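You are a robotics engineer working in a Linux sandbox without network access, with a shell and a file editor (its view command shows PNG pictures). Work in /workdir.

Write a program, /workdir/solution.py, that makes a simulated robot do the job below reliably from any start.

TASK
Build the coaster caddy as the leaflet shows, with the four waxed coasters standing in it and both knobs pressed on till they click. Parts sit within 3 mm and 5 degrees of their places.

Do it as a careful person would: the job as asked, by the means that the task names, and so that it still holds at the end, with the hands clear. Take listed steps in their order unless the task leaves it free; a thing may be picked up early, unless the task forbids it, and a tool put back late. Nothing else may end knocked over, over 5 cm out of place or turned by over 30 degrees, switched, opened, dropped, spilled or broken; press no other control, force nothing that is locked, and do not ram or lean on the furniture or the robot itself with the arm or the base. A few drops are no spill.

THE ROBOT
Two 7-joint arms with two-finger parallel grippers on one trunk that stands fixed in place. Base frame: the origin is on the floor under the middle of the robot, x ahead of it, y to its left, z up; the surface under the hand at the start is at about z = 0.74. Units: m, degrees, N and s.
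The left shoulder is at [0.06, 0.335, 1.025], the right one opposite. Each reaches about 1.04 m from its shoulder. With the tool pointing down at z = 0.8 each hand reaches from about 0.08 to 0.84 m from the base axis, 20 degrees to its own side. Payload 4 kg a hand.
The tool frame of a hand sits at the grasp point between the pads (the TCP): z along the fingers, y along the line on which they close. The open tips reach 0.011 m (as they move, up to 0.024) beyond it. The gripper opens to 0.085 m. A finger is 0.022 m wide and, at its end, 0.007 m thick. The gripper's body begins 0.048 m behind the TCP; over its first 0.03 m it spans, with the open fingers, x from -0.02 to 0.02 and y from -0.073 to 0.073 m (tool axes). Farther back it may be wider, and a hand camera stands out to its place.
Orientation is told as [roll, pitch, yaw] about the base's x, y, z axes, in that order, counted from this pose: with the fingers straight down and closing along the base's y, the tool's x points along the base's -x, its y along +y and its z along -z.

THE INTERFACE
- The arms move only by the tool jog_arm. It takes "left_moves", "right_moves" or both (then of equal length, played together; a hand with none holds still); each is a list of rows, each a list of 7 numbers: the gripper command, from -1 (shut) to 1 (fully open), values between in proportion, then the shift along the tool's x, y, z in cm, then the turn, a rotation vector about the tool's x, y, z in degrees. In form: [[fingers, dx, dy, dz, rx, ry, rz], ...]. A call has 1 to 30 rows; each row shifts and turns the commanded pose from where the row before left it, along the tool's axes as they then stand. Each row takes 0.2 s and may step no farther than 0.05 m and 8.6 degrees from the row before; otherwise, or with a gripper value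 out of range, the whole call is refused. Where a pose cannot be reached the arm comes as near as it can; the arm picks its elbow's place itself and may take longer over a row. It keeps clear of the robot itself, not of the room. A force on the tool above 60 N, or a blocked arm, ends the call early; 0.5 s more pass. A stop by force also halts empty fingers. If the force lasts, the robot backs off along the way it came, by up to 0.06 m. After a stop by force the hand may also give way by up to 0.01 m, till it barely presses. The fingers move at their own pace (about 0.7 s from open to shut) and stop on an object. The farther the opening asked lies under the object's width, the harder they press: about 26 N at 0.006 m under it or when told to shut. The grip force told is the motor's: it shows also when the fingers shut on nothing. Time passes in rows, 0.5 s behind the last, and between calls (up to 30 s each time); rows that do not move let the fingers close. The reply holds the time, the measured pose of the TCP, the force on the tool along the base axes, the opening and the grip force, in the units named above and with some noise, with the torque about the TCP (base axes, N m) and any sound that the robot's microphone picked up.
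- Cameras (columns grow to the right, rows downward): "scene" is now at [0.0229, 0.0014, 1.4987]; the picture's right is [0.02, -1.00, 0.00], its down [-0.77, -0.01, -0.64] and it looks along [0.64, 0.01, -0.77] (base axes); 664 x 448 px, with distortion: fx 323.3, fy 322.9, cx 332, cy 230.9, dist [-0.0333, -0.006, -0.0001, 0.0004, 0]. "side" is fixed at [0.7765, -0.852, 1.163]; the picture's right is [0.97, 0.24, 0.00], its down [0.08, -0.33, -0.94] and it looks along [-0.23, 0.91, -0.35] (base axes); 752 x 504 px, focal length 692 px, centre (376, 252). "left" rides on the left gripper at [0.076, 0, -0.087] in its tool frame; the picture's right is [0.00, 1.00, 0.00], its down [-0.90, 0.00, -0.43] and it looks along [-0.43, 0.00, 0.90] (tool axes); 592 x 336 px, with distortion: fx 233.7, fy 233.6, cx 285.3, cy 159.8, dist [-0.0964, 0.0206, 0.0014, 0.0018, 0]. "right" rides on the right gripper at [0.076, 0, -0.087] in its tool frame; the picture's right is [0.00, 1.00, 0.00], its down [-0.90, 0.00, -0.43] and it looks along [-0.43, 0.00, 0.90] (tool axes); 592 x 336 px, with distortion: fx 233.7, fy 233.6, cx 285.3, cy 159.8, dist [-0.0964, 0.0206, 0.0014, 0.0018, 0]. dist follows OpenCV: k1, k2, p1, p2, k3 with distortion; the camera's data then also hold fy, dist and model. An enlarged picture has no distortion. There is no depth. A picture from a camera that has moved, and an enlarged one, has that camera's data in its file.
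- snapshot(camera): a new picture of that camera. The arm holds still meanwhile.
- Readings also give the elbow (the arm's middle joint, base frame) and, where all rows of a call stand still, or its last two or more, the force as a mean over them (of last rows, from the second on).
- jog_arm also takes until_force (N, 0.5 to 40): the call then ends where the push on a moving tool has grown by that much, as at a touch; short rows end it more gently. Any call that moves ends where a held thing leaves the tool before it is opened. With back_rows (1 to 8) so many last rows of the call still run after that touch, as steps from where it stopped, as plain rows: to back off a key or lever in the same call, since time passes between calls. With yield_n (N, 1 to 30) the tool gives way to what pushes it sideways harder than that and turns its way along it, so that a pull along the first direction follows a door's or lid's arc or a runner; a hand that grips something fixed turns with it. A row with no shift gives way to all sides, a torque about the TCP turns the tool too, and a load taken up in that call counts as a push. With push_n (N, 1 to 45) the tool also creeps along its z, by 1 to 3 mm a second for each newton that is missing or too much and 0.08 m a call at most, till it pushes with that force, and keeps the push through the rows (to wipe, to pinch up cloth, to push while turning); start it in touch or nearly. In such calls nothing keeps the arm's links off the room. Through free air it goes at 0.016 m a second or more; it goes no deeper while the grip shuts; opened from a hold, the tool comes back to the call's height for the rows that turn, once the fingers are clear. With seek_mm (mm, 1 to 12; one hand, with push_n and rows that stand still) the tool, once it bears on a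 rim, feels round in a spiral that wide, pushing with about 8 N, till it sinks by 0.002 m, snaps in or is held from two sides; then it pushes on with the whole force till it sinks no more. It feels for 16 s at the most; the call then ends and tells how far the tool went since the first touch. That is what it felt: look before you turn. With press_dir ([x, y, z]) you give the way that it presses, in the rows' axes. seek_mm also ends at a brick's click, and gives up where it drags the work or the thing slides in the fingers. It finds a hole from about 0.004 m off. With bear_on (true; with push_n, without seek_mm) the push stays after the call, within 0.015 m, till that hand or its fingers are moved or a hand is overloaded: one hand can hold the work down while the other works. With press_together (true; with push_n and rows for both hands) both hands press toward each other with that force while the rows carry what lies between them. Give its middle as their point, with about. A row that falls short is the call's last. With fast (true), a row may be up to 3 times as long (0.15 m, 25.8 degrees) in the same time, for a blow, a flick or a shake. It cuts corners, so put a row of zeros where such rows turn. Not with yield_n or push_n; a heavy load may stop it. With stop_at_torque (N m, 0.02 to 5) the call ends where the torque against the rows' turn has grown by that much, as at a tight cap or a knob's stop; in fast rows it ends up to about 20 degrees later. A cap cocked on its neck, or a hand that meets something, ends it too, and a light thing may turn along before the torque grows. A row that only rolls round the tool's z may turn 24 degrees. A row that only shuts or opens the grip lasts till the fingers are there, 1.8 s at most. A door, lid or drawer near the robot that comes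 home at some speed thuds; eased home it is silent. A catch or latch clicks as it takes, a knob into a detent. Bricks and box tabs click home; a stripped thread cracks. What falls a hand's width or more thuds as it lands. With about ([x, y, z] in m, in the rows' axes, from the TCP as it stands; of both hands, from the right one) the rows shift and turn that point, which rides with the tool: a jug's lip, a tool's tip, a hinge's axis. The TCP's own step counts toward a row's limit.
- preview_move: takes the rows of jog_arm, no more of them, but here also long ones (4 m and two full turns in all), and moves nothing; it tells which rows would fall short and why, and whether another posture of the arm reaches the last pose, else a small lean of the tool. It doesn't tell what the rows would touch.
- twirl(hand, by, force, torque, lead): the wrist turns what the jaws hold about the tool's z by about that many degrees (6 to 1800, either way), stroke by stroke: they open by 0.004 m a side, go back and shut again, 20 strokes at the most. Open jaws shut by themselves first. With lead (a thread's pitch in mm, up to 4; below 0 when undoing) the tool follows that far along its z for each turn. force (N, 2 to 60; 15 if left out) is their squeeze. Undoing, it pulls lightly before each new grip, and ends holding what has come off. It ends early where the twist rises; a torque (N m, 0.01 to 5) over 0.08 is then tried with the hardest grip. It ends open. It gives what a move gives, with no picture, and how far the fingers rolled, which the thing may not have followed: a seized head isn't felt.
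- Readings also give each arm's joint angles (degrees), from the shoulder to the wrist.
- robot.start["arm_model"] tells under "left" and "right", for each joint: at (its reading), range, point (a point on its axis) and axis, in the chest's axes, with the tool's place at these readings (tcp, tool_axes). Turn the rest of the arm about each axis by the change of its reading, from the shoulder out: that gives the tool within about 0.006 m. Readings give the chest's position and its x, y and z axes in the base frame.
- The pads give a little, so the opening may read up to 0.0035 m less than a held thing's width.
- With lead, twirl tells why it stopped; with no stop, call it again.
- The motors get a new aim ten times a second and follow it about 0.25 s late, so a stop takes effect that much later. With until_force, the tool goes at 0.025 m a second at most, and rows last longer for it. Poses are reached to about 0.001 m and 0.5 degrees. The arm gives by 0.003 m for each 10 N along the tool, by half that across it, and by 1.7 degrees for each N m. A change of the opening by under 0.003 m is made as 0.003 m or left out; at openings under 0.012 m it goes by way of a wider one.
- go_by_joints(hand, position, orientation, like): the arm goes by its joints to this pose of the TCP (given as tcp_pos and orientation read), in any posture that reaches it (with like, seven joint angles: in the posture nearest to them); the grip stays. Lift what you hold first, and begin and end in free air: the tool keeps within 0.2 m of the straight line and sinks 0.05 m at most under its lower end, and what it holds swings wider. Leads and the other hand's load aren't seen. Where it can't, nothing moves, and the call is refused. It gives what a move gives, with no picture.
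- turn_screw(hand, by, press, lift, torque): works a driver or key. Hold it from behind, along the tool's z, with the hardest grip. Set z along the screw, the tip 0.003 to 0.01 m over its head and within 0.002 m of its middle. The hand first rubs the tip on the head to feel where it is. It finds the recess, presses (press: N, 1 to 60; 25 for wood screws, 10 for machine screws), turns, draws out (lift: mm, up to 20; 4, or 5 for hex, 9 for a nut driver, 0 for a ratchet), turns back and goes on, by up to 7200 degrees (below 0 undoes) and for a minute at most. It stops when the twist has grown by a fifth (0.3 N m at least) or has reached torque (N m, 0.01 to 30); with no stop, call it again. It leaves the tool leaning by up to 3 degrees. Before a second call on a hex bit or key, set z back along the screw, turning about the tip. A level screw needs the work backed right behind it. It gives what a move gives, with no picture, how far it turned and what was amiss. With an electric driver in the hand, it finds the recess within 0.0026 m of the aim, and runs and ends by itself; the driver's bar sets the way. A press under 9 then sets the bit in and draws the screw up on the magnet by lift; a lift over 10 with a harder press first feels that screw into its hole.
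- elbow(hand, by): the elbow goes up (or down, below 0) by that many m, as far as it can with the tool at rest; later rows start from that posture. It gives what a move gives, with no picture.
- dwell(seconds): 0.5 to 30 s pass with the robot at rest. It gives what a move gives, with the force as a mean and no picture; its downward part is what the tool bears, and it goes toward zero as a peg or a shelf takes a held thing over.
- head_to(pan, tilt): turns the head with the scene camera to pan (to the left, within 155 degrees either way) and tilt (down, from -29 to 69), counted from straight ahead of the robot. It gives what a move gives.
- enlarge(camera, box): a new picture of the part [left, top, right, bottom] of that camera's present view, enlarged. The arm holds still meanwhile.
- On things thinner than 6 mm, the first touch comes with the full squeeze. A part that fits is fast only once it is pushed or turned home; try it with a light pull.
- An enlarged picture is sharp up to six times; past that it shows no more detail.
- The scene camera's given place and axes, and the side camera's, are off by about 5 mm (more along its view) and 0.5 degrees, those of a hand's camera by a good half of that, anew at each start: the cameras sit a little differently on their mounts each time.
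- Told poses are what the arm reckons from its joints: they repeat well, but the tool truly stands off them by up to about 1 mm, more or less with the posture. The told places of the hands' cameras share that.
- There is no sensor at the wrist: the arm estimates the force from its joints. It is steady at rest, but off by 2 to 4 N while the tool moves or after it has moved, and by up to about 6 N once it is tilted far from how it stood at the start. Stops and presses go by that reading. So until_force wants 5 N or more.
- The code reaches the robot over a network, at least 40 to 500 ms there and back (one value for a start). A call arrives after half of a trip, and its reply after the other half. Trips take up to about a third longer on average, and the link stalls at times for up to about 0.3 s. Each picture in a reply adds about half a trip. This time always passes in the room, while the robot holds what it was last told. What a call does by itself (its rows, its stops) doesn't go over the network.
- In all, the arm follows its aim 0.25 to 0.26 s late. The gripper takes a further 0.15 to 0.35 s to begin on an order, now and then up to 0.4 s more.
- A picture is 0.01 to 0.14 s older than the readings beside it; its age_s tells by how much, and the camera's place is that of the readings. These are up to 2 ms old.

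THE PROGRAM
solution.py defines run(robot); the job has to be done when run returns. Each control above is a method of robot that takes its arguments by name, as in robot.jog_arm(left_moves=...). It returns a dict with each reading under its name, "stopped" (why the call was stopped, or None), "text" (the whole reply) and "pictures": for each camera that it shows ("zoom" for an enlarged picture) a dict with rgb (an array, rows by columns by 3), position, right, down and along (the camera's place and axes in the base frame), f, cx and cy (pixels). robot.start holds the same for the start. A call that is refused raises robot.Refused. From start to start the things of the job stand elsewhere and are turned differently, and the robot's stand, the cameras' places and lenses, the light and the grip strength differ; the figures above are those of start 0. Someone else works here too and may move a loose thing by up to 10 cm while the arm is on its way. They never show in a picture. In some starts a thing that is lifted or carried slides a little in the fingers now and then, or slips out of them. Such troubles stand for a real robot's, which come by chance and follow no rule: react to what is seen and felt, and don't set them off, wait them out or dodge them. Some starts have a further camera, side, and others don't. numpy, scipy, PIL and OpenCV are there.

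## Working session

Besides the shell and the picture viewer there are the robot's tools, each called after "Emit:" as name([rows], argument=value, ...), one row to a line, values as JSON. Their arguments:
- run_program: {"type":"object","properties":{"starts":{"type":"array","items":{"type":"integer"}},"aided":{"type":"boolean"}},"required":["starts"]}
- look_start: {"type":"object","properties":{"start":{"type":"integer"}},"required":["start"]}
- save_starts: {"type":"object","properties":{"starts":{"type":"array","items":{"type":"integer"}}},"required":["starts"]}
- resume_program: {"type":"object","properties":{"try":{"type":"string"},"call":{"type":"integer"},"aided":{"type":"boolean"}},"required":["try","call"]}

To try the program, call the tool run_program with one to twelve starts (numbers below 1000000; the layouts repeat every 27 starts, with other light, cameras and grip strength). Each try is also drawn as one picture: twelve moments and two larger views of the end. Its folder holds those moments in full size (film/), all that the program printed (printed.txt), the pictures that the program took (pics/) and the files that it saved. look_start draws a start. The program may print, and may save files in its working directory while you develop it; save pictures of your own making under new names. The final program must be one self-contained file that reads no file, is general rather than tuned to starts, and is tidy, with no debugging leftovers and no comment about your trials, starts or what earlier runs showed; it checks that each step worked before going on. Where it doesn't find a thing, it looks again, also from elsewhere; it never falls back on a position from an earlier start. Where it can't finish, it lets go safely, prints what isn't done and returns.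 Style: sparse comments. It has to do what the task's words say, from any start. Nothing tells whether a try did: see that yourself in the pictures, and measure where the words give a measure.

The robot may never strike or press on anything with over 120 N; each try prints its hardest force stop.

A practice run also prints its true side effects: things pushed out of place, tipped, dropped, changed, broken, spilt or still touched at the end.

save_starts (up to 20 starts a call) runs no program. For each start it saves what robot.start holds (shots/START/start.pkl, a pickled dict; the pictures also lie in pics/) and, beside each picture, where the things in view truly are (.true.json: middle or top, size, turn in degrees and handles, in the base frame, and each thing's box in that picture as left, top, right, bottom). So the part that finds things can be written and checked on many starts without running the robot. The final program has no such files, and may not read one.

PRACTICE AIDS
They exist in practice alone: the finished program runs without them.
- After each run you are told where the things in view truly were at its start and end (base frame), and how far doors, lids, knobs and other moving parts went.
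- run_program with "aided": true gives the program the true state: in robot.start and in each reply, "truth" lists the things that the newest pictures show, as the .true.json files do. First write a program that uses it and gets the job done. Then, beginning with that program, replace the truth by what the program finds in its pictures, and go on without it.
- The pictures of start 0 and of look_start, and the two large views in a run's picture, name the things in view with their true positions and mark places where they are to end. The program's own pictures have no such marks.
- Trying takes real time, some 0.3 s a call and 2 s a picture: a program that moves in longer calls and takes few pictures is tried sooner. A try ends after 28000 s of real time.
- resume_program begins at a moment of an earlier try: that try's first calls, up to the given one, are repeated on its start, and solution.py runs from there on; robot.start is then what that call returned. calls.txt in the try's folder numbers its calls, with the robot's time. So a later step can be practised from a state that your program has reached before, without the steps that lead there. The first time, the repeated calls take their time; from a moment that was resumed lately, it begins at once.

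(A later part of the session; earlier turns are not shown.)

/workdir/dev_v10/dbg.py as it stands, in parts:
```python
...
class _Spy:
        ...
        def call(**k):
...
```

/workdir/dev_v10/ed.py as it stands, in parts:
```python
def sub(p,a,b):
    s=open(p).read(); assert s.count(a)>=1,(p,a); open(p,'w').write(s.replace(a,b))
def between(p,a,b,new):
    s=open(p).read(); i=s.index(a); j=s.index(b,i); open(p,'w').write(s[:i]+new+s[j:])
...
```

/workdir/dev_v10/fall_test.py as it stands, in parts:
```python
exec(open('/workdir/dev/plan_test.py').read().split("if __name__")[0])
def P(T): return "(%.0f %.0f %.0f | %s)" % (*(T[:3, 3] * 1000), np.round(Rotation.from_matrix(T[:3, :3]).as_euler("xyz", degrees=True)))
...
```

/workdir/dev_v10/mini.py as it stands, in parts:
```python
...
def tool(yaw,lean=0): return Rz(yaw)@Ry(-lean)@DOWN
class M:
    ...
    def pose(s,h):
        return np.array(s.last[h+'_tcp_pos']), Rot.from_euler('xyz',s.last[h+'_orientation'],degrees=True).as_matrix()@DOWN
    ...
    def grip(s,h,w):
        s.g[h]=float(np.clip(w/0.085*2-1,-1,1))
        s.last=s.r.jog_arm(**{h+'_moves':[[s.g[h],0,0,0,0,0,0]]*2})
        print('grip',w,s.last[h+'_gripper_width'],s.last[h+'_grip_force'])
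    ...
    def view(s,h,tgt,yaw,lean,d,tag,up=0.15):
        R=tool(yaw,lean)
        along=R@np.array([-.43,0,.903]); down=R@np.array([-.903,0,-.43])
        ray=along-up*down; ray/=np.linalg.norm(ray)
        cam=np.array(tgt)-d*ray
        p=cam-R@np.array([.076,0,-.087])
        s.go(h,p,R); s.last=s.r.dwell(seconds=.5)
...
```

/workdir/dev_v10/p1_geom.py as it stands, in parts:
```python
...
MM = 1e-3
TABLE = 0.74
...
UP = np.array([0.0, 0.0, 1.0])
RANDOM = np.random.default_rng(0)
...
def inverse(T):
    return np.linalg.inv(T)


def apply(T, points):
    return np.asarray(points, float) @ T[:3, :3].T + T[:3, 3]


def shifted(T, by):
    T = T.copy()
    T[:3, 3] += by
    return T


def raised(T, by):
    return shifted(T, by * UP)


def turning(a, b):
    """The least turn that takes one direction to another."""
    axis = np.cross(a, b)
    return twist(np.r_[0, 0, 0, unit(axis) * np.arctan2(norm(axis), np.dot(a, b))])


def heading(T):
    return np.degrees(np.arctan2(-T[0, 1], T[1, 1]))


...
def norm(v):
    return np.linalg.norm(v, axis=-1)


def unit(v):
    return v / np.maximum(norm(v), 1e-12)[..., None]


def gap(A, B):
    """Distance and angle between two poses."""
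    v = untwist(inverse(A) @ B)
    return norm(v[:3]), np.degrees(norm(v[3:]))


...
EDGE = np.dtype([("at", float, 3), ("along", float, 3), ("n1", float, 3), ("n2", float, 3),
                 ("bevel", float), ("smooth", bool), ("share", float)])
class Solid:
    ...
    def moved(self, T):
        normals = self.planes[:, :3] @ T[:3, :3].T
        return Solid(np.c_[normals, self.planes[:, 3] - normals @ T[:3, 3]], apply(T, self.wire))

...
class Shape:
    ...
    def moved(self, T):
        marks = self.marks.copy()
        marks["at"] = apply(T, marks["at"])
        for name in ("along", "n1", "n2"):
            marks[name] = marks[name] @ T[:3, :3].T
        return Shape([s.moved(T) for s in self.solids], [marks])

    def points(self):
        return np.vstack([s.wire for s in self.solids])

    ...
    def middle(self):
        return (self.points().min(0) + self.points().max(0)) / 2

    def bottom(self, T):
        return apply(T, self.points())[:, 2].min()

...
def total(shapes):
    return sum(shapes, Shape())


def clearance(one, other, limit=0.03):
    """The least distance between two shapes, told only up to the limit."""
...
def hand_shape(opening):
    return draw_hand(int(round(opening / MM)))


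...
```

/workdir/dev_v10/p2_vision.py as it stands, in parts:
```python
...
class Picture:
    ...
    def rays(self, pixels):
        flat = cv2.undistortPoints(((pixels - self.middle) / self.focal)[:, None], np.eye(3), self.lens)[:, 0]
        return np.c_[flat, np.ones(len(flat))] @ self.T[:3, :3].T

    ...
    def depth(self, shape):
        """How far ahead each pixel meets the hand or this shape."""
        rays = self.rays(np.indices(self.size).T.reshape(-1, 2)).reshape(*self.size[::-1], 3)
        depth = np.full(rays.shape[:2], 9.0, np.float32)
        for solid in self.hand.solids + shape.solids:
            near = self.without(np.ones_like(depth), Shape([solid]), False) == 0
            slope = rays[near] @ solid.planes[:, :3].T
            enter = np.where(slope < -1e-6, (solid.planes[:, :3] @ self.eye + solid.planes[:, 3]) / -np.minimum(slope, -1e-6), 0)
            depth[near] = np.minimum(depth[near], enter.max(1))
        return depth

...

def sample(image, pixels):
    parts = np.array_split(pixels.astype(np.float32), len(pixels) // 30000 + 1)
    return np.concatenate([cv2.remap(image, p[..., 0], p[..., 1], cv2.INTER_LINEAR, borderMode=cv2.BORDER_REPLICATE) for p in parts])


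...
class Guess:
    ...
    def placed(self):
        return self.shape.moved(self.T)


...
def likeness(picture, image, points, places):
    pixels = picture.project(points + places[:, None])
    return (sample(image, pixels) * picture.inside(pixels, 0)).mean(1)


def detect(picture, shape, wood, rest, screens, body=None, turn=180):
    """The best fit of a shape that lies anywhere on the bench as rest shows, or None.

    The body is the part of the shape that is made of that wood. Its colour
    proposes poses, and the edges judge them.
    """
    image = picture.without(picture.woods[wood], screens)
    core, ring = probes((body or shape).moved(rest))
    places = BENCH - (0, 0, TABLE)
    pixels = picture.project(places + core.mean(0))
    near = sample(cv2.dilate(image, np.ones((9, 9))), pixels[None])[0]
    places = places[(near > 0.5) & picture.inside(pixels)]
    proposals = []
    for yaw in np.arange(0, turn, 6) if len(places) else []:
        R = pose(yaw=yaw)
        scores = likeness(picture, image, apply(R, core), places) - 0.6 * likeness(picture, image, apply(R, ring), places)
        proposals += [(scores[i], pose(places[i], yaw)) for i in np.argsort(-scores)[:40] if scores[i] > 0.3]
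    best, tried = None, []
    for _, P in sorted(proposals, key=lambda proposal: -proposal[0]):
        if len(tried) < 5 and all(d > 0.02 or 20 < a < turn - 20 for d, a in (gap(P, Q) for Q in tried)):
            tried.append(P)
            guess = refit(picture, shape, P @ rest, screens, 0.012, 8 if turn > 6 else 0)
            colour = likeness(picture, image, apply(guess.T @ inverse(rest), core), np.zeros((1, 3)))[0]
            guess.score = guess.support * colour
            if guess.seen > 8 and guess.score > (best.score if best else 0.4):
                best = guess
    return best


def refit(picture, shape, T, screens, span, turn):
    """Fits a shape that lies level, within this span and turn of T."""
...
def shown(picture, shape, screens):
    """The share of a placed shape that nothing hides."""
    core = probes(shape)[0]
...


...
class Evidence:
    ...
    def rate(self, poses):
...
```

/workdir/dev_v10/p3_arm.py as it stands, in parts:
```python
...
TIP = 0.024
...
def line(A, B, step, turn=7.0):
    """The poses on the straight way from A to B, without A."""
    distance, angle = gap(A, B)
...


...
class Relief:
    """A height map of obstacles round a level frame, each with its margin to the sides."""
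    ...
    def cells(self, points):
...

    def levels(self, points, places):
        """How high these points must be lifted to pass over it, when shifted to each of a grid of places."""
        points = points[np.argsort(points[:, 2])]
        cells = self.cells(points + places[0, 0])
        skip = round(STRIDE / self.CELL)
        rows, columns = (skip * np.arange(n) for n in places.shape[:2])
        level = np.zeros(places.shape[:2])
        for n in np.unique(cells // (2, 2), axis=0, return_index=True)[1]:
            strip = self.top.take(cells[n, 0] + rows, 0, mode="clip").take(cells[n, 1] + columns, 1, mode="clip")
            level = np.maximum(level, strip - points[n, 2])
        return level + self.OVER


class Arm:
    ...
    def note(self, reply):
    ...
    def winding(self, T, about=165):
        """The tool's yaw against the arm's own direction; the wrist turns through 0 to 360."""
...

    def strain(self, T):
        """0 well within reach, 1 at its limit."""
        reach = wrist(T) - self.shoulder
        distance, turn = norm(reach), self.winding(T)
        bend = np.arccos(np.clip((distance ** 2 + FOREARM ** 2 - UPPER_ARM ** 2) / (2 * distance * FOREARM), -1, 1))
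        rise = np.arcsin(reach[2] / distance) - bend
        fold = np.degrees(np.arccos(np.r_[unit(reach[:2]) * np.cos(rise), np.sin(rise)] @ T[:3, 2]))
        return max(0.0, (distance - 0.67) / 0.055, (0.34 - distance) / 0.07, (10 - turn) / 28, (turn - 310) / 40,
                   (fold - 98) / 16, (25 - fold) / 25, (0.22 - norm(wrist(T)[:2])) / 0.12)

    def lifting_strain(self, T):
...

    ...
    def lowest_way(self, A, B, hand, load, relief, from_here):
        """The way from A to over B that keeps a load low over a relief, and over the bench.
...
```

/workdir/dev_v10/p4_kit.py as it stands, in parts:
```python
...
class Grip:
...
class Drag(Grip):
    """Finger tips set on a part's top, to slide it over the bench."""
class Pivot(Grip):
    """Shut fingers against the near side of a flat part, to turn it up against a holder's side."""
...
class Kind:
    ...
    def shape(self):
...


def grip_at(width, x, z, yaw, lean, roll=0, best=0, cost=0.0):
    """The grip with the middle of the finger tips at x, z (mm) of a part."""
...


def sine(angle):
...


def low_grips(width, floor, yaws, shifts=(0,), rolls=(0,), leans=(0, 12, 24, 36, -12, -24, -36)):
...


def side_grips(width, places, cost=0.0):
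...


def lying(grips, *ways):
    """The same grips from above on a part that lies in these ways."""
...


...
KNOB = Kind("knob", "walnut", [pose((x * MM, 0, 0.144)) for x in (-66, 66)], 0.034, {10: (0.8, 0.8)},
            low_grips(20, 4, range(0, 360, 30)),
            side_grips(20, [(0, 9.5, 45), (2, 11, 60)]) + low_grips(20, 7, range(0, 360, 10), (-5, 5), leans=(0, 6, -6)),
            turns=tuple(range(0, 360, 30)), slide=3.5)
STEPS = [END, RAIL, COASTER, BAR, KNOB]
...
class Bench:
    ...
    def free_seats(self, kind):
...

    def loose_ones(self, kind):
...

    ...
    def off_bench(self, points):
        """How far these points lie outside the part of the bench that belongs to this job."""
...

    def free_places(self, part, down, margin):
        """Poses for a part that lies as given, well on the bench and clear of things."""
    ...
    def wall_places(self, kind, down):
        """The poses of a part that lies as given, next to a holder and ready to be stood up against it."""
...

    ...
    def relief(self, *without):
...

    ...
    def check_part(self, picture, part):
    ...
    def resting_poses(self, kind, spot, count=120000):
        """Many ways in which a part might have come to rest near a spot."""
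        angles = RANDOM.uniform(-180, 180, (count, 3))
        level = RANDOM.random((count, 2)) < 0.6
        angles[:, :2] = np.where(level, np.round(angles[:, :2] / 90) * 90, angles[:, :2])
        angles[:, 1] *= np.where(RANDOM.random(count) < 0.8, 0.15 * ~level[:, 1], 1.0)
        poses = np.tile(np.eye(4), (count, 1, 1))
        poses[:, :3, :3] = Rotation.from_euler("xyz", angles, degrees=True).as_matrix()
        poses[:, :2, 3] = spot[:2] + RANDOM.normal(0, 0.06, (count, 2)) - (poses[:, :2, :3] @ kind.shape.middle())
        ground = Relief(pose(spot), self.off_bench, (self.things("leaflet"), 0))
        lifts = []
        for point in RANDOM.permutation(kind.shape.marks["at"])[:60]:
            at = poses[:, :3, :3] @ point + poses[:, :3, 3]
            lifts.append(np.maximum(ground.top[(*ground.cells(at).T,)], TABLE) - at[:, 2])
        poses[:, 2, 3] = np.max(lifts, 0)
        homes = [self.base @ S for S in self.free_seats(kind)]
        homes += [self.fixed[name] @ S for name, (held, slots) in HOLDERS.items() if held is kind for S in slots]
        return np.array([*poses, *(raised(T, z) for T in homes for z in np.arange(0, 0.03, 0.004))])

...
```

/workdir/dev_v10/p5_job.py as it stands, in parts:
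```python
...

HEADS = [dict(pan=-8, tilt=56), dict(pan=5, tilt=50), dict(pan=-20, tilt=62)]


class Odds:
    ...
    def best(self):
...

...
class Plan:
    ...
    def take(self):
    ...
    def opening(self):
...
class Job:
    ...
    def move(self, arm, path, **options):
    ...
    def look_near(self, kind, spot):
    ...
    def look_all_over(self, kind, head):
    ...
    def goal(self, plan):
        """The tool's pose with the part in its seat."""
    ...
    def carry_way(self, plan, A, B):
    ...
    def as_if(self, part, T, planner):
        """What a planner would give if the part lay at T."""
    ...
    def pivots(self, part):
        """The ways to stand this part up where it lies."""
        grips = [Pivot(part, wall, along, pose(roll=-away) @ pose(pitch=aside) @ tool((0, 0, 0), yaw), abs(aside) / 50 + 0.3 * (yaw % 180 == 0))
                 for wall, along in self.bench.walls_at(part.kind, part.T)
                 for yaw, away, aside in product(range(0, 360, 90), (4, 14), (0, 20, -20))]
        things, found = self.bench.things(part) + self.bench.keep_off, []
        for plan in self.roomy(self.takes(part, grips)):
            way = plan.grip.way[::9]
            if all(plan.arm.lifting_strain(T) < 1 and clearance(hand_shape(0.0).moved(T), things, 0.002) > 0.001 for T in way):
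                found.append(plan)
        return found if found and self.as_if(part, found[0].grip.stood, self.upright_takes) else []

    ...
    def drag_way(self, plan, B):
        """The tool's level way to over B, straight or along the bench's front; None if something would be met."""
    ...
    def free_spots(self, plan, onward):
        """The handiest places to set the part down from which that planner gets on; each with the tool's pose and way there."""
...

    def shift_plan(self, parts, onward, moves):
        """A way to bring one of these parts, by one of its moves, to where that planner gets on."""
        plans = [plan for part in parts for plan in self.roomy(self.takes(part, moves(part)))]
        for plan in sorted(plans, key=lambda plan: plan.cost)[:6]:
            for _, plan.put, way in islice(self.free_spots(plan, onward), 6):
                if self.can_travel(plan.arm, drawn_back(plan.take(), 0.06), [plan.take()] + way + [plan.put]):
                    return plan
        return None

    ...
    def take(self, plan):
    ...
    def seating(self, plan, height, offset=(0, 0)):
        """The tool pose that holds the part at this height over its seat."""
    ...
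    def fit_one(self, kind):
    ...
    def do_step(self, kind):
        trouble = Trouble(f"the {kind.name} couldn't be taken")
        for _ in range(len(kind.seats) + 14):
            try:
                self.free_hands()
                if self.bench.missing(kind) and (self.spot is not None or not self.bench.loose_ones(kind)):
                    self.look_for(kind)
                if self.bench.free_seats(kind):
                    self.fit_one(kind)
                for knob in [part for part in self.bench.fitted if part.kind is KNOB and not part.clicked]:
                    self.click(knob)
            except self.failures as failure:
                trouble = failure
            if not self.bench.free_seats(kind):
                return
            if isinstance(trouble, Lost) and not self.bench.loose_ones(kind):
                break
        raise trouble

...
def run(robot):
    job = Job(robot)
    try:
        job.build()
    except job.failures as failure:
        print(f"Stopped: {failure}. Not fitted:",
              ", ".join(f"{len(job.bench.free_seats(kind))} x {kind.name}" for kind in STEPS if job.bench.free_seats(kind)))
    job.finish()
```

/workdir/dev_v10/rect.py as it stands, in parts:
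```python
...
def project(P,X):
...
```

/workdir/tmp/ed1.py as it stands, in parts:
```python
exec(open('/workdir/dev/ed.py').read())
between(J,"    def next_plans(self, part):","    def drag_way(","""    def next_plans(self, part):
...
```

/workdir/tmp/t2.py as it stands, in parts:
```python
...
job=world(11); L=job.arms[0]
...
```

```bash
cd /workdir; cat dev/ed.py; python3 - <<'E'
exec(open('/workdir/dev/ed.py').read())
sub(J,"""                if self.bench.free_seats(kind):
                    self.fit_one(kind)""","""                if self.bench.loose_ones(kind):
                    self.fit_one(kind)""")
sub(V,"""def sample(image, pixels):
""","""def sample(image, pixels):
    if not pixels.size:
        return np.zeros(pixels.shape[:2] + image.shape[2:], np.float32)
""")
sub(J,"""    except job.failures as failure:
        print(f"Stopped""","""    except Exception as failure:  # whatever it was, the hands must still let go
        print(f"Stopped""")
E
grep -n '.\{121,\}' dev/p[0-9]_*.py | cut -d: -f1,2 | tr '\n' ' '; grep -n '.\{121,\}' dev/p[0-9]_*.py | cut -d: -f3- 
```

```text
def sub(p,a,b):
    s=open(p).read(); assert s.count(a)>=1,(p,a); open(p,'w').write(s.replace(a,b))
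def between(p,a,b,new):
    s=open(p).read(); i=s.index(a); j=s.index(b,i); open(p,'w').write(s[:i]+new+s[j:])
G,V,A,K,J,D=['/workdir/dev/'+n+'.py' for n in ('p1_geom','p2_vision','p3_arm','p4_kit','p5_job','dbg')]
dev/p2_vision.py:102 dev/p2_vision.py:112 dev/p2_vision.py:155 dev/p2_vision.py:271 dev/p2_vision.py:353 dev/p2_vision.py:372 dev/p2_vision.py:383 dev/p2_vision.py:417 dev/p3_arm.py:190 dev/p3_arm.py:219 dev/p3_arm.py:249 dev/p4_kit.py:65 dev/p4_kit.py:73 dev/p4_kit.py:98 dev/p4_kit.py:102 dev/p4_kit.py:115 dev/p4_kit.py:119 dev/p4_kit.py:158 dev/p4_kit.py:168 dev/p4_kit.py:227 dev/p4_kit.py:258 dev/p4_kit.py:267 dev/p4_kit.py:291 dev/p4_kit.py:307 dev/p4_kit.py:356 dev/p4_kit.py:374 dev/p4_kit.py:404 dev/p5_job.py:14 dev/p5_job.py:20 dev/p5_job.py:62 dev/p5_job.py:165 dev/p5_job.py:191 dev/p5_job.py:195 dev/p5_job.py:218 dev/p5_job.py:264 dev/p5_job.py:276 dev/p5_job.py:293 dev/p5_job.py:300 dev/p5_job.py:320 dev/p5_job.py:326 dev/p5_job.py:344 dev/p5_job.py:351 dev/p5_job.py:352 dev/p5_job.py:358 dev/p5_job.py:366 dev/p5_job.py:370 dev/p5_job.py:371 dev/p5_job.py:392 dev/p5_job.py:442 dev/p5_job.py:534 dev/p5_job.py:565 dev/p5_job.py:595 dev/p5_job.py:619 dev/p5_job.py:708         return np.array([clear * ((xx * np.cos(a) ** 2 + 2 * xy * np.cos(a) * np.sin(a) + yy * np.sin(a) ** 2) / energy) ** 4
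            enter = np.where(slope < -1e-6, (solid.planes[:, :3] @ self.eye + solid.planes[:, 3]) / -np.minimum(slope, -1e-6), 0)
    return np.concatenate([cv2.remap(image, p[..., 0], p[..., 1], cv2.INTER_LINEAR, borderMode=cv2.BORDER_REPLICATE) for p in parts])
        scores = likeness(picture, image, apply(R, core), places) - 0.6 * likeness(picture, image, apply(R, ring), places)
        self.at, self.along, self.n1, self.n2 = (marks[name].T.astype(np.float32) for name in ("at", "along", "n1", "n2"))
        i, j = ((a * gain * float(f) + float(c + 0.5)).astype(np.int32) for a, f, c in zip((x, y), picture.focal, picture.middle))
    rate = lambda poses: np.concatenate([sum(e.rate(part) for e in evidence) for part in np.array_split(poses, len(poses) // 500 + 1)])
    guesses += [tried(guess.T @ pose(yaw=yaw, roll=roll)) for guess, yaw, roll in product(guesses[:2], (0, 180), range(0, 360, 45))]
            here, there = (tuple(slice(max(m, 0), n + min(m, 0)) for m, n in zip(way, level.shape)) for way in (-np.array(move), move))
        """One call. Its rows count from the commanded pose, followed here as aim; a tool that bears on something lags it."""
        self.note(self.robot.go_by_joints(hand=self.side, position=self.home[:3, 3].tolist(), orientation=[0, 0, 150 * self.sign],
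    return Grip(cost + abs(lean - best) / 40 + 0.3 * (lean < 0) + abs(roll) / 10, width * MM, shifted(T, -TIP * T[:3, 2]), rock)
    return [grip_at(width, x + 3 * sine(lean), floor + 8 * abs(sine(lean)) + 12 * abs(sine(roll)), yaw, lean, roll, cost=abs(x) / 60)
              for grip in lying(low_grips(width, 2, (0, 180)), *(pose((-z * MM, 0, 0.006), s * 90, roll=s * 90) for s in (1, -1)))])
            lying(low_grips(22, 2, (0, 180), (0, -40, 40), (0, -9, 9)), *(pose((0, s * 0.011, 0.005), roll=s * 90) for s in (1, -1)))
BAR = Kind("handle bar", "walnut", [pose((0, 0, 0.132))], 0.040, {22: (1.0, 1.0)}, low_grips(26, 2.5, (0, 180), (0, -25, 25)),
            side_grips(20, [(0, 9.5, 45), (2, 11, 60)]) + low_grips(20, 7, range(0, 360, 10), (-5, 5), leans=(0, 6, -6)),
                yield Drag(lean / 40 - 15 * opening, opening, inverse(flat) @ T, inverse(self.T) @ flat, pose(yaw=-along) @ flat, 0.0)
    squared = shifted(turning(C[:3, axis] * np.sign(C[2, axis]), UP) @ shifted(C, -C[:3, 3]), C[:3, 3]) @ inverse(middle)
            free = (ground.top[(*np.moveaxis(ground.cells(points), -1, 0),)] < TABLE).all(1) & (self.off_bench(points).max(1) < 0.03)
        return Relief(pose((*self.base[:2, 3], 0), heading(self.base)), self.off_bench, (self.things(*others, *without), 0.007),
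        return min(min(clearance(hand, things, 0.012), 0.008 + 0.3 * clearance(hand, self.keep_off, 0.014)) for hand in hands)
        zones = [(165, 500, -220, 50, 16), (160, 500, 50, 200, 130), (190, 500, 160, 200, 420), (-600, 500, 320, 360, 600)]
                found = detect(picture, kind.shape, kind.wood, pose((0, 0, TABLE)), self.things(), turn=6 if kind is KNOB else 180)
        tries = [refit(picture, part.kind.shape, T, screens, span, 0 if part.kind is KNOB else 8) for T in ways for span in (0.0, 0.025)]
            if part is wanted or (part.kind.wood == "walnut" and shown(picture, part.placed(), self.things(part)) > 0.8):
        borne = found.placed().points()[:, 2].min() < TABLE + 0.01 or clearance(found.placed(), self.things("leaflet")) < 0.008
        self.chance = sum(share / size ** 2 * np.exp(-0.5 * (norm(self.GRID) / size) ** 2) for share, size in ((0.85, 0.9), (0.15, 2.4)))
        hit = ndimage.gaussian_filter(ndimage.uniform_filter(self.chance, (self.play * 10).astype(int) | 1, mode="constant"), 2)
        return total(shape.moved(pose(0.008 * down) @ pad @ pose(pitch=a) @ inverse(pad)) for a in np.linspace(0, swing, 5))
        corners = whole.project(np.array([(0.18, 0.38, TABLE), (0.18, -0.6, TABLE), (0.8, 0.45, 1.03), (0.95, -0.5, 1.0)]))
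                    views.append((2 * arm.strain(T) ** 2 + 3 * back + 2 * hidden - lean / 100 + RANDOM.uniform(0, 0.2), T, unit(eye - spot)))
            alike = [max([np.exp(-(norm(side - other) / 0.6) ** 2) for other in sides], default=0) for _, _, side in views]
        found = any((self.spot is not None and self.look_near(kind, self.spot)) or self.look_all_over(kind, head) for head in HEADS)
                plan.cost += arm.lifting_strain(T) ** 2 + gap(arm.T, T)[0] / 2 + abs(arm.winding(T) - 180 + arm.joints[6]) / 900
                room = 0.012 if plan.seat is None else self.bench.room(self.goal(plan), plan.grip.width + 0.004, plan.part)
        return plan.arm.lowest_way(A, B, hand_shape(plan.grip.width), plan.load(), self.bench.relief(plan.part), plan.G is not None)
            on, _, toll = self.carry_way(plan, plan.take(), raised(self.goal(plan), plan.part.kind.hover + plan.part.kind.rest))
        grips = [Pivot(part, wall, along, pose(roll=-away) @ pose(pitch=aside) @ tool((0, 0, 0), yaw), abs(aside) / 50 + 0.3 * (yaw % 180 == 0))
            if all(plan.arm.lifting_strain(T) < 1 and clearance(hand_shape(0.0).moved(T), things, 0.002) > 0.001 for T in way):
        things, part, hand = self.bench.things(plan.part), plan.part.placed().moved(inverse(A)), hand_shape(plan.opening())
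            a, b = (T if lane is None else shifted(T, row[:3, 1] * (lane - apply(inverse(row), T[:3, 3])[1])) for T in (A, B))
            way = line(A, a, 0.01) + [shifted(R, (a + s * (b - a))[:3, 3]) for R, s in zip(turns, shares)] + line(b, B, 0.01)
        """The handiest places to set the part down from which that planner gets on; each with the tool's pose and way there."""
            spots = [(2 * arm.lifting_strain(T) ** 2 + gap(A, T)[0] * 2 + abs(arm.winding(T) - arm.winding(A)) / 300, P, T)
                if (cost < 3.5 and len(tried) < 30 and all(d > apart or angle > 25 for d, angle in (gap(T, other) for other in tried))
                        and clearance(load.moved(T), things) > margin and bench.room(T, plan.opening(), part) > margin / 3):
        planners += [partial(self.shift_plan, onward=onward, moves=moves) for onward in (self.next_plans, self.upright_takes, None)
        self.move(arm, line(arm.aim, raised(arm.aim, 0.008), 0.0005) + [raised(arm.aim, z) for z in (0.012, 0.02, 0.035, 0.05)])
            self.move(plan.arm, [self.seating(plan, z, offset) for z in np.arange(min(height, hover - 0.004) + 0.004, hover + 0.002, 0.004)])
            cost = arm.lifting_strain(T) ** 2 + gap(arm.T, T)[0] + abs(arm.winding(T) - 180 + arm.joints[6]) / 200 + abs(lean) / 40
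        best = sorted((min((f for f in found if f[1] == end), key=lambda f: f[0]) for end in (1, -1)), key=lambda f: f[0])
        for P, T, way in (spot for onward in (self.next_plans, None) for spot in islice(self.free_spots(plan, onward), 6)):
              ", ".join(f"{len(job.bench.free_seats(kind))} x {kind.name}" for kind in STEPS if job.bench.free_seats(kind)))
```

```bash
cd /workdir; cp -r dev dev_v11; python3 - <<'E'
exec(open('/workdir/dev/ed.py').read())
# ---- vision
sub(V,"""        return np.array([clear * ((xx * np.cos(a) ** 2 + 2 * xy * np.cos(a) * np.sin(a) + yy * np.sin(a) ** 2) / energy) ** 4
                         for a in np.arange(8) * np.pi / 8], np.float32)
""","""        turns = np.arange(8) * np.pi / 8
        shares = [(xx * c ** 2 + 2 * xy * c * s + yy * s ** 2) / energy for c, s in zip(np.cos(turns), np.sin(turns))]
        return np.array([clear * share ** 4 for share in shares], np.float32)
""")
sub(V,"""            slope = rays[near] @ solid.planes[:, :3].T
            enter = np.where(slope < -1e-6, (solid.planes[:, :3] @ self.eye + solid.planes[:, 3]) / -np.minimum(slope, -1e-6), 0)
""","""            slope, off = rays[near] @ solid.planes[:, :3].T, solid.planes[:, :3] @ self.eye + solid.planes[:, 3]
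            enter = np.where(slope < -1e-6, off / -np.minimum(slope, -1e-6), 0)
""")
sub(V,"""    return np.concatenate([cv2.remap(image, p[..., 0], p[..., 1], cv2.INTER_LINEAR, borderMode=cv2.BORDER_REPLICATE) for p in parts])
""","""    return np.concatenate([cv2.remap(image, p[..., 0], p[..., 1], cv2.INTER_LINEAR, borderMode=cv2.BORDER_REPLICATE)
                           for p in parts])
""")
sub(V,"""        R = pose(yaw=yaw)
        scores = likeness(picture, image, apply(R, core), places) - 0.6 * likeness(picture, image, apply(R, ring), places)
""","""        within, beside = (likeness(picture, image, apply(pose(yaw=yaw), points), places) for points in (core, ring))
        scores = within - 0.6 * beside
""")
sub(V,"""        self.at, self.along, self.n1, self.n2 = (marks[name].T.astype(np.float32) for name in ("at", "along", "n1", "n2"))
""","""        self.at, self.along, self.n1, self.n2 = (marks[name].T.astype(np.float32) for name in EDGE.names[:4])
""")
sub(V,"""        i, j = ((a * gain * float(f) + float(c + 0.5)).astype(np.int32) for a, f, c in zip((x, y), picture.focal, picture.middle))
""","""        i, j = ((a * gain * float(f) + float(c + 0.5)).astype(np.int32)
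                for a, f, c in zip((x, y), picture.focal, picture.middle))
""")
sub(V,"""    rate = lambda poses: np.concatenate([sum(e.rate(part) for e in evidence) for part in np.array_split(poses, len(poses) // 500 + 1)])
""","""    def rate(poses):
        batches = np.array_split(poses, len(poses) // 500 + 1)
        return np.concatenate([sum(e.rate(batch) for e in evidence) for batch in batches])

""")
sub(V,"""    guesses += [tried(guess.T @ pose(yaw=yaw, roll=roll)) for guess, yaw, roll in product(guesses[:2], (0, 180), range(0, 360, 45))]
""","""    guesses += [tried(guess.T @ pose(yaw=yaw, roll=roll))
                for guess, yaw, roll in product(guesses[:2], (0, 180), range(0, 360, 45))]
""")
# ---- arm
sub(A,"""            here, there = (tuple(slice(max(m, 0), n + min(m, 0)) for m, n in zip(way, level.shape)) for way in (-np.array(move), move))
""","""            here, there = (tuple(slice(max(m, 0), n + min(m, 0)) for m, n in zip(way, level.shape))
                           for way in (-np.array(move), move))
""")
sub(A,'''"""One call. Its rows count from the commanded pose, followed here as aim; a tool that bears on something lags it."""''',
'''"""One call. Its rows count from the commanded pose (aim), which a tool that bears on something lags."""''')
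sub(A,"""        self.note(self.robot.go_by_joints(hand=self.side, position=self.home[:3, 3].tolist(), orientation=[0, 0, 150 * self.sign],
                                          like=[15, 16, 0, 72, 0, 92, 15]))
""","""        self.note(self.robot.go_by_joints(hand=self.side, position=self.home[:3, 3].tolist(),
                                          orientation=[0, 0, 150 * self.sign], like=[15, 16, 0, 72, 0, 92, 15]))
""")
# ---- kit
sub(K,"""    return Grip(cost + abs(lean - best) / 40 + 0.3 * (lean < 0) + abs(roll) / 10, width * MM, shifted(T, -TIP * T[:3, 2]), rock)
""","""    cost = cost + abs(lean - best) / 40 + 0.3 * (lean < 0) + abs(roll) / 10
    return Grip(cost, width * MM, shifted(T, -TIP * T[:3, 2]), rock)
""")
sub(K,"""    return [grip_at(width, x + 3 * sine(lean), floor + 8 * abs(sine(lean)) + 12 * abs(sine(roll)), yaw, lean, roll, cost=abs(x) / 60)
""","""    return [grip_at(width, x + 3 * sine(lean), floor + 8 * abs(sine(lean)) + 12 * abs(sine(roll)),
                    yaw, lean, roll, cost=abs(x) / 60)
""")
sub(K,"""              for grip in lying(low_grips(width, 2, (0, 180)), *(pose((-z * MM, 0, 0.006), s * 90, roll=s * 90) for s in (1, -1)))])
""","""              for grip in lying(low_grips(width, 2, (0, 180)),
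                                *(pose((-z * MM, 0, 0.006), s * 90, roll=s * 90) for s in (1, -1)))])
""")
sub(K,"""            lying(low_grips(22, 2, (0, 180), (0, -40, 40), (0, -9, 9)), *(pose((0, s * 0.011, 0.005), roll=s * 90) for s in (1, -1)))
""","""            lying(low_grips(22, 2, (0, 180), (0, -40, 40), (0, -9, 9)),
                  *(pose((0, s * 0.011, 0.005), roll=s * 90) for s in (1, -1)))
""")
sub(K,"""0.040, {22: (1.0, 1.0)}, low_grips(26, 2.5, (0, 180), (0, -25, 25)),
""","""0.040, {22: (1.0, 1.0)},
           low_grips(26, 2.5, (0, 180), (0, -25, 25)),
""")
sub(K,"""            side_grips(20, [(0, 9.5, 45), (2, 11, 60)]) + low_grips(20, 7, range(0, 360, 10), (-5, 5), leans=(0, 6, -6)),
""","""            side_grips(20, [(0, 9.5, 45), (2, 11, 60)])
            + low_grips(20, 7, range(0, 360, 10), (-5, 5), leans=(0, 6, -6)),
""")
sub(K,"""                yield Drag(lean / 40 - 15 * opening, opening, inverse(flat) @ T, inverse(self.T) @ flat, pose(yaw=-along) @ flat, 0.0)
""","""                yield Drag(lean / 40 - 15 * opening, opening, inverse(flat) @ T,
                           rock=inverse(self.T) @ flat, down=pose(yaw=-along) @ flat, play=0.0)
""")
sub(K,"""    squared = shifted(turning(C[:3, axis] * np.sign(C[2, axis]), UP) @ shifted(C, -C[:3, 3]), C[:3, 3]) @ inverse(middle)
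""","""    levelling = turning(C[:3, axis] * np.sign(C[2, axis]), UP)
    squared = shifted(levelling @ shifted(C, -C[:3, 3]), C[:3, 3]) @ inverse(middle)
""")
sub(K,"""            free = (ground.top[(*np.moveaxis(ground.cells(points), -1, 0),)] < TABLE).all(1) & (self.off_bench(points).max(1) < 0.03)
""","""            free = (ground.height(points) < TABLE).all(1) & (self.off_bench(points).max(1) < 0.03)
""")
sub(K,"""np.maximum(ground.top[(*ground.cells(at).T,)], TABLE)""","""np.maximum(ground.height(at), TABLE)""")
sub(A,"""    def levels(self, points, places):
""","""    def height(self, points):
        i, j = np.moveaxis(self.cells(points).clip(0, len(self.top) - 1), -1, 0)
        return self.top[i, j]

    def levels(self, points, places):
""")
sub(K,"""        return Relief(pose((*self.base[:2, 3], 0), heading(self.base)), self.off_bench, (self.things(*others, *without), 0.007),
""","""        return Relief(pose((*self.base[:2, 3], 0), heading(self.base)), self.off_bench,
                      (self.things(*others, *without), 0.007),
""")
sub(K,"""        return min(min(clearance(hand, things, 0.012), 0.008 + 0.3 * clearance(hand, self.keep_off, 0.014)) for hand in hands)
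""","""        return min(min(clearance(hand, things, 0.012), 0.008 + 0.3 * clearance(hand, self.keep_off, 0.014))
                   for hand in hands)
""")
sub(K,"""        zones = [(165, 500, -220, 50, 16), (160, 500, 50, 200, 130), (190, 500, 160, 200, 420), (-600, 500, 320, 360, 600)]
""","""        zones = [(165, 500, -220, 50, 16), (160, 500, 50, 200, 130), (190, 500, 160, 200, 420),
                 (-600, 500, 320, 360, 600)]
""")
sub(K,"""                found = detect(picture, kind.shape, kind.wood, pose((0, 0, TABLE)), self.things(), turn=6 if kind is KNOB else 180)
""","""                turn = 6 if kind is KNOB else 180
                found = detect(picture, kind.shape, kind.wood, pose((0, 0, TABLE)), self.things(), turn=turn)
""")
sub(K,"""        tries = [refit(picture, part.kind.shape, T, screens, span, 0 if part.kind is KNOB else 8) for T in ways for span in (0.0, 0.025)]
""","""        tries = [refit(picture, part.kind.shape, T, screens, span, 0 if part.kind is KNOB else 8)
                 for T in ways for span in (0.0, 0.025)]
""")
sub(K,"""            if part is wanted or (part.kind.wood == "walnut" and shown(picture, part.placed(), self.things(part)) > 0.8):
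                if not self.check_part(picture, part):
                    self.loose.remove(part)
""","""            plain = part.kind.wood == "walnut" and shown(picture, part.placed(), self.things(part)) > 0.8
            if (part is wanted or plain) and not self.check_part(picture, part):
                self.loose.remove(part)
""")
sub(K,"""        borne = found.placed().points()[:, 2].min() < TABLE + 0.01 or clearance(found.placed(), self.things("leaflet")) < 0.008
""","""        borne = kind.shape.bottom(found.T) < TABLE + 0.01 or clearance(found.placed(), self.things("leaflet")) < 0.008
""")
# ---- job
sub(J,"""        self.chance = sum(share / size ** 2 * np.exp(-0.5 * (norm(self.GRID) / size) ** 2) for share, size in ((0.85, 0.9), (0.15, 2.4)))
""","""        self.chance = sum(share / size ** 2 * np.exp(-0.5 * (norm(self.GRID) / size) ** 2)
                          for share, size in ((0.85, 0.9), (0.15, 2.4)))
""")
sub(J,"""        hit = ndimage.gaussian_filter(ndimage.uniform_filter(self.chance, (self.play * 10).astype(int) | 1, mode="constant"), 2)
""","""        within = ndimage.uniform_filter(self.chance, (self.play * 10).astype(int) | 1, mode="constant")
        hit = ndimage.gaussian_filter(within, 2)
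""")
sub(J,"""        return total(shape.moved(pose(0.008 * down) @ pad @ pose(pitch=a) @ inverse(pad)) for a in np.linspace(0, swing, 5))
""","""        sunk = pose(0.008 * down) @ pad
        return total(shape.moved(sunk @ pose(pitch=a) @ inverse(pad)) for a in np.linspace(0, swing, 5))
""")
sub(J,"""        corners = whole.project(np.array([(0.18, 0.38, TABLE), (0.18, -0.6, TABLE), (0.8, 0.45, 1.03), (0.95, -0.5, 1.0)]))
""","""        corners = whole.project(WORKSPACE)
""")
sub(J,"""dict(pan=-20, tilt=62)]
""","""dict(pan=-20, tilt=62)]
WORKSPACE = np.array([(0.18, 0.38, TABLE), (0.18, -0.6, TABLE), (0.8, 0.45, 1.03), (0.95, -0.5, 1.0)])
""")
sub(J,"""                    views.append((2 * arm.strain(T) ** 2 + 3 * back + 2 * hidden - lean / 100 + RANDOM.uniform(0, 0.2), T, unit(eye - spot)))
""","""                    cost = 2 * arm.strain(T) ** 2 + 3 * back + 2 * hidden - lean / 100 + RANDOM.uniform(0, 0.2)
                    views.append((cost, T, unit(eye - spot)))
""")
sub(J,"""            alike = [max([np.exp(-(norm(side - other) / 0.6) ** 2) for other in sides], default=0) for _, _, side in views]
            _, T, side = views.pop(np.argmin([view[0] + 2 * a for view, a in zip(views, alike)]))
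""","""            costs = [cost + 2 * max([np.exp(-(norm(side - other) / 0.6) ** 2) for other in sides], default=0)
                     for cost, _, side in views]
            _, T, side = views.pop(np.argmin(costs))
""")
sub(J,"""        found = any((self.spot is not None and self.look_near(kind, self.spot)) or self.look_all_over(kind, head) for head in HEADS)
""","""        found = any((self.spot is not None and self.look_near(kind, self.spot)) or self.look_all_over(kind, head)
                    for head in HEADS)
""")
sub(J,"""                plan.cost += arm.lifting_strain(T) ** 2 + gap(arm.T, T)[0] / 2 + abs(arm.winding(T) - 180 + arm.joints[6]) / 900
""","""                plan.cost += arm.lifting_strain(T) ** 2 + gap(arm.T, T)[0] / 2 + arm.turn_to(T) / 900
""")
sub(J,"""            cost = arm.lifting_strain(T) ** 2 + gap(arm.T, T)[0] + abs(arm.winding(T) - 180 + arm.joints[6]) / 200 + abs(lean) / 40
""","""            cost = arm.lifting_strain(T) ** 2 + gap(arm.T, T)[0] + arm.turn_to(T) / 200 + abs(lean) / 40
""")
sub(A,"""    def strain(self, T):
""","""    def turn_to(self, T):
        return abs(self.winding(T) - 180 + self.joints[6])

    def strain(self, T):
""")
sub(J,"""                room = 0.012 if plan.seat is None else self.bench.room(self.goal(plan), plan.grip.width + 0.004, plan.part)
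""","""                room = 0.012
                if plan.seat is not None:
                    room = self.bench.room(self.goal(plan), plan.grip.width + 0.004, plan.part)
""")
sub(J,"""        return plan.arm.lowest_way(A, B, hand_shape(plan.grip.width), plan.load(), self.bench.relief(plan.part), plan.G is not None)
""","""        hand, relief = hand_shape(plan.grip.width), self.bench.relief(plan.part)
        return plan.arm.lowest_way(A, B, hand, plan.load(), relief, from_here=plan.G is not None)
""")
sub(J,"""            on, _, toll = self.carry_way(plan, plan.take(), raised(self.goal(plan), plan.part.kind.hover + plan.part.kind.rest))
""","""            hover = raised(self.goal(plan), plan.part.kind.hover + plan.part.kind.rest)
            on, _, toll = self.carry_way(plan, plan.take(), hover)
""")
sub(J,"""        grips = [Pivot(part, wall, along, pose(roll=-away) @ pose(pitch=aside) @ tool((0, 0, 0), yaw), abs(aside) / 50 + 0.3 * (yaw % 180 == 0))
""","""        grips = [Pivot(part, wall, along, pose(roll=-away) @ pose(pitch=aside) @ tool((0, 0, 0), yaw),
                       cost=abs(aside) / 50 + 0.3 * (yaw % 180 == 0))
""")
sub(J,"""        things, found = self.bench.things(part) + self.bench.keep_off, []
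""","""        things, hand, found = self.bench.things(part) + self.bench.keep_off, hand_shape(0.0), []
""")
sub(J,"""clearance(hand_shape(0.0).moved(T), things, 0.002) > 0.001 for T in way)""","""clearance(hand.moved(T), things, 0.002) > 0.001 for T in way)""")
sub(J,"""        things, part, hand = self.bench.things(plan.part), plan.part.placed().moved(inverse(A)), hand_shape(plan.opening())
""","""        things, hand = self.bench.things(plan.part), hand_shape(plan.opening())
        part = plan.part.placed().moved(inverse(A))
""")
sub(J,"""            a, b = (T if lane is None else shifted(T, row[:3, 1] * (lane - apply(inverse(row), T[:3, 3])[1])) for T in (A, B))
            way = line(A, a, 0.01) + [shifted(R, (a + s * (b - a))[:3, 3]) for R, s in zip(turns, shares)] + line(b, B, 0.01)
""","""            a, b = (T if lane is None else shifted(T, row[:3, 1] * (lane - (inverse(row) @ T)[1, 3])) for T in (A, B))
            along = [shifted(R, (a + s * (b - a))[:3, 3]) for R, s in zip(turns, shares)]
            way = line(A, a, 0.01) + along + line(b, B, 0.01)
""")
between(J,'''        """The handiest places to set the part down''','''    def shift_plan''','''        """The handiest places for the part from which that planner gets on; each with the tool's pose and way there."""
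        arm, part, bench, dragged = plan.arm, plan.part, self.bench, isinstance(plan.grip, Drag)
        A, G = (plan.take(), inverse(plan.grip.T)) if plan.G is None else (arm.aim, plan.G)
        down, shape = plan.grip.down, part.kind.shape
        down = shifted(down, -np.r_[apply(down, shape.middle())[:2], shape.bottom(down)])
        by_walls = bench.wall_places(part.kind, down) if onward == self.next_plans else []
        things, load = bench.things(part) + bench.keep_off, plan.load()

        def cost(T):
            return 2 * arm.lifting_strain(T) ** 2 + gap(A, T)[0] * 2 + abs(arm.winding(T) - arm.winding(A)) / 300

        for margin in (0.004,) if by_walls else (0.025, 0.007):
            apart, tried = 0.015 if by_walls else 0.07, [A]
            for T in sorted((P @ inverse(G) for P in by_walls or bench.free_places(part, down, margin)), key=cost):
                if cost(T) >= 3.5 or len(tried) >= 30:
                    break
                if (all(d > apart or angle > 25 for d, angle in (gap(T, other) for other in tried))
                        and clearance(load.moved(T), things) > margin
                        and bench.room(T, plan.opening(), part) > margin / 3):
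                    tried.append(T)
                    way = self.drag_way(plan, T) if dragged else True
                    if way and (not onward or self.as_if(part, T @ G, onward)):
                        yield T @ G, T, way if dragged else self.carry_way(plan, A, T)[0]

''')
sub(J,"""        planners += [partial(self.shift_plan, onward=onward, moves=moves) for onward in (self.next_plans, self.upright_takes, None)
""","""        planners += [partial(self.shift_plan, onward=onward, moves=moves)
                     for onward in (self.next_plans, self.upright_takes, None)
""")
sub(J,"""        self.move(arm, line(arm.aim, raised(arm.aim, 0.008), 0.0005) + [raised(arm.aim, z) for z in (0.012, 0.02, 0.035, 0.05)])
""","""        slowly = line(arm.aim, raised(arm.aim, 0.008), 0.0005)
        self.move(arm, slowly + [raised(arm.aim, z) for z in (0.012, 0.02, 0.035, 0.05)])
""")
sub(J,"""            self.move(plan.arm, [self.seating(plan, z, offset) for z in np.arange(min(height, hover - 0.004) + 0.004, hover + 0.002, 0.004)])
""","""            heights = np.arange(min(height + 0.004, hover), hover + 0.002, 0.004)
            self.move(plan.arm, [self.seating(plan, z, offset) for z in heights])
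""")
sub(J,"""        best = sorted((min((f for f in found if f[1] == end), key=lambda f: f[0]) for end in (1, -1)), key=lambda f: f[0])
        return [(end, T) for cost, end, T in best if cost < 4 or cost == best[0][0]]
""","""        found.sort(key=lambda push: push[0])
        other = [push for push in found if push[1] != found[0][1] and push[0] < 4]
        return [(end, T) for _, end, T in found[:1] + other[:1]]
""")
sub(J,"""        for P, T, way in (spot for onward in (self.next_plans, None) for spot in islice(self.free_spots(plan, onward), 6)):
""","""        spots = (spot for onward in (self.next_plans, None) for spot in islice(self.free_spots(plan, onward), 6))
        for P, T, way in spots:
""")
sub(J,"""        print(f"Stopped: {failure}. Not fitted:",
              ", ".join(f"{len(job.bench.free_seats(kind))} x {kind.name}" for kind in STEPS if job.bench.free_seats(kind)))
""","""        left = [f"{len(job.bench.free_seats(kind))} x {kind.name}" for kind in STEPS if job.bench.free_seats(kind)]
        print(f"Stopped: {failure}. Not fitted: {', '.join(left)}.")
""")
E
grep -n '.\{121,\}' dev/p[0-9]_*.py; ./mk.sh; sed -n 1,46p dev/plan_test.py | head -60
```

```text
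2376 solution.py
exec(open('/workdir/dev/h.py').read())
LOG=lambda *a: None
class Rb:
    Refused=KeyError
    def preview_move(s,**k): return {'text':''}
def world(n):
    tr=truth_of(n); r=Rb(); r.start=pickle.load(open(f'/workdir/shots/{n}/start.pkl','rb'))
    job=Job(r); b=job.bench
    g=lambda nm:[t for t in tr if t['name']==nm]
    base=g('caddy base'); co=g('waxed coaster'); en=g('caddy end piece')
    if not base or len(co)<4 or len(en)<2: return None
    c=np.mean([t['centre'] for t in co],0); e=np.mean([t['centre'] for t in en],0)
    yaw=np.degrees(np.arctan2(*(e-c)[1::-1]))
    b.base=pose((*base[0]['centre'][:2],.76),base[0]['yaw'])
    for name,p in (('rack',c),('stand',e)):
        b.fixed[name]=pose((*p[:2],.76),yaw+90); k,sl=HOLDERS[name]; b.loose+=[Part(k,b.fixed[name]@S,False) for S in sl]
    row=pose((*e[:2],TABLE),yaw)
    b.row=row; b.rough=set()
    lf=g('coaster caddy leaflet')
    u=apply(inverse(row),lf[0]['centre']) if lf else (-.225,.2)
    b.fixed['leaflet']=row@pose((u[0],u[1]-0.0965,0))
    zones = [(165, 500, -220, 50, 16), (160, 500, 50, 200, 130), (190, 500, 160, 200, 420), (-600, 500, 320, 360, 600)]
    b.keep_off = total(slab(rectangle(*zone[:4]), 0, zone[4]) for zone in zones).moved(row)
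    for nm,k in (('caddy rail',RAIL),('caddy handle bar',BAR),('caddy knob',KNOB)):
        b.loose+=[Part(k,pose((*t['centre'][:2],TABLE),0 if k is KNOB else t['yaw'])) for t in g(nm)]
    for a in job.arms: a.T=a.aim=a.rest; a.joints=[0]*6+[180-a.winding(a.rest)]
    return job
if __name__=='__main__':
  for n in map(int,sys.argv[1:]):
    job=world(n)
    if not job: print(n,'no truth'); continue
    b=job.bench; out=[]; t=time.time()
    for kind in STEPS:
        while b.free_seats(kind):
            if not any(p.kind is kind for p in b.loose): out.append(kind.name[0]+'?'); break
            try: plan=job.choose(kind)
            except Trouble as e: out.append('**'+kind.name+'**'); b.fitted+=[Part(kind,S) for S in b.free_seats(kind)]; b.loose=[p for p in b.loose if p.kind is not kind]; break
            if plan.seat is None: out.append('**'+type(plan.grip).__name__+' '+kind.name+'**'); b.loose.remove(plan.part); b.loose.append(Part(kind,next(job.free_spots(plan,job.next_plans))[0],False,True)); continue
            take=plan.take(); ar=b.things(plan.part)+b.keep_off; put=job.goal(plan)
            way,roomy,toll=job.carry_way(plan,take,raised(put,kind.hover)); G=inverse(plan.grip.T)
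            body=hand_shape(plan.grip.width)+kind.shape.moved(G); cl=min(clearance(body.moved(T),ar,0.02) for T in paced(way[5:],0.005)[::2]) if os.environ.get('CL') else 0
            hi=max((T@G)[2,3] for T in way)-TABLE
            rk=gap(plan.grip.rock,np.eye(4))[1]
            out.append('%s%s%.1f[%d%s %d/%d h%d n%d/%d c%d]'%(kind.name[0].upper(),plan.arm.side[0],plan.cost,round(-np.degrees(np.arcsin(plan.grip.T[2,0]))),'r%d'%round(rk) if rk>1 else '',b.room(take,plan.grip.width+.016,plan.part)*1000,b.room(put,plan.grip.width+.004,plan.part)*1000,hi*1000,roomy,len(way),cl*1000))
            b.loose.remove(plan.part); plan.part.T=plan.seat; b.fitted.append(plan.part)
    print(n,' '.join(out),'%.0fs'%(time.time()-t),flush=True)
```

```bash
cd /workdir; cat dev/h.py | head -20; mkdir -p tmp/old; for f in h.py plan_test.py fall_test.py; do sed 's#/workdir/dev/h.py#/workdir/tmp/old/h.py#; s#/workdir/dev/plan_test.py#/workdir/tmp/old/plan_test.py#; s#/workdir/dev/p\[#/workdir/dev_v11/p[#; s#dev/p\*#dev_v11/p*#' dev/$f > tmp/old/$f; done; grep -n "dev" tmp/old/*.py
```

```text
exec(open('/workdir/dev/lib.py').read().replace('os.path.abspath(__file__)','"/workdir/dev/x"'))
tmp/old/h.py:1:exec(open('/workdir/dev/lib.py').read().replace('os.path.abspath(__file__)','"/workdir/dev/x"'))
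```

```bash
cd /workdir; cat dev/lib.py | head -30; head -5 dev/fall_test.py | cut -c1-200
```

```text
import os,sys,pickle,json,time,glob
_d=os.path.dirname(os.path.abspath(__file__))
for _f in sorted(glob.glob(_d+'/p[0-9]_*.py')): exec(compile(open(_f).read(),_f,'exec'))
np.set_printoptions(precision=2,suppress=True,linewidth=200)
def draw(pic,shapes,screens=None,k=2,cols=((0,255,255),(255,0,255),(255,255,0))):
    im=cv2.resize(np.ascontiguousarray(pic.data['rgb']),None,fx=k,fy=k,interpolation=cv2.INTER_CUBIC)
    for i,s in enumerate(shapes):
        m=pic.visible(s,total(shapes[:i]+shapes[i+1:])+(screens or Shape()))
        if len(m):
            for u in pic.project(m['at']): cv2.circle(im,tuple(int(round(v*16)) for v in (u+.5)*k-.5),14,cols[i%len(cols)],-1,cv2.LINE_AA,4)
    return im
def save(name,ims,cols=2):
    h=max(i.shape[0] for i in ims); w=max(i.shape[1] for i in ims)
    W=np.zeros((h*((len(ims)+cols-1)//cols),w*cols,3),np.uint8)
    for n,i in enumerate(ims): W[(n//cols)*h:(n//cols)*h+i.shape[0],(n%cols)*w:(n%cols)*w+i.shape[1]]=i
    cv2.imwrite(name,W[...,::-1])
def tcp(r,h):
    ro,pi,ya=r[h+'_orientation']; return pose(r[h+'_tcp_pos'],ya,pi,ro)@DOWN
def show(v): return np.r_[v[:3]*1000,np.degrees(v[3:])]
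def truth_of(s):
    out=[]
    for f in sorted(glob.glob(f'/workdir/shots/{s}/pics/*.true.json')):
        for t in json.load(open(f))['things']:
            if not any(u['name']==t['name'] and u['centre']==t['centre'] for u in out): out.append(t)
    return out
def wire(im,pic,shape,k,col=(255,0,255)):
    for s in shape.solids:
        for u in pic.project(s.wire):
            if abs(u).max()<5000: cv2.circle(im,tuple(int(round(v)) for v in (u+.5)*k-.5),1,col,-1)
    return im
exec(open('/workdir/dev/plan_test.py').read().split("if __name__")[0])
def P(T): return "(%.0f %.0f %.0f | %s)" % (*(T[:3, 3] * 1000), np.round(Rotation.from_matrix(T[:3, :3]).as_euler("xyz", degrees=True)))
def fallen(n, kind, rng):
    job=world(n)
    if not job: return None, None
```

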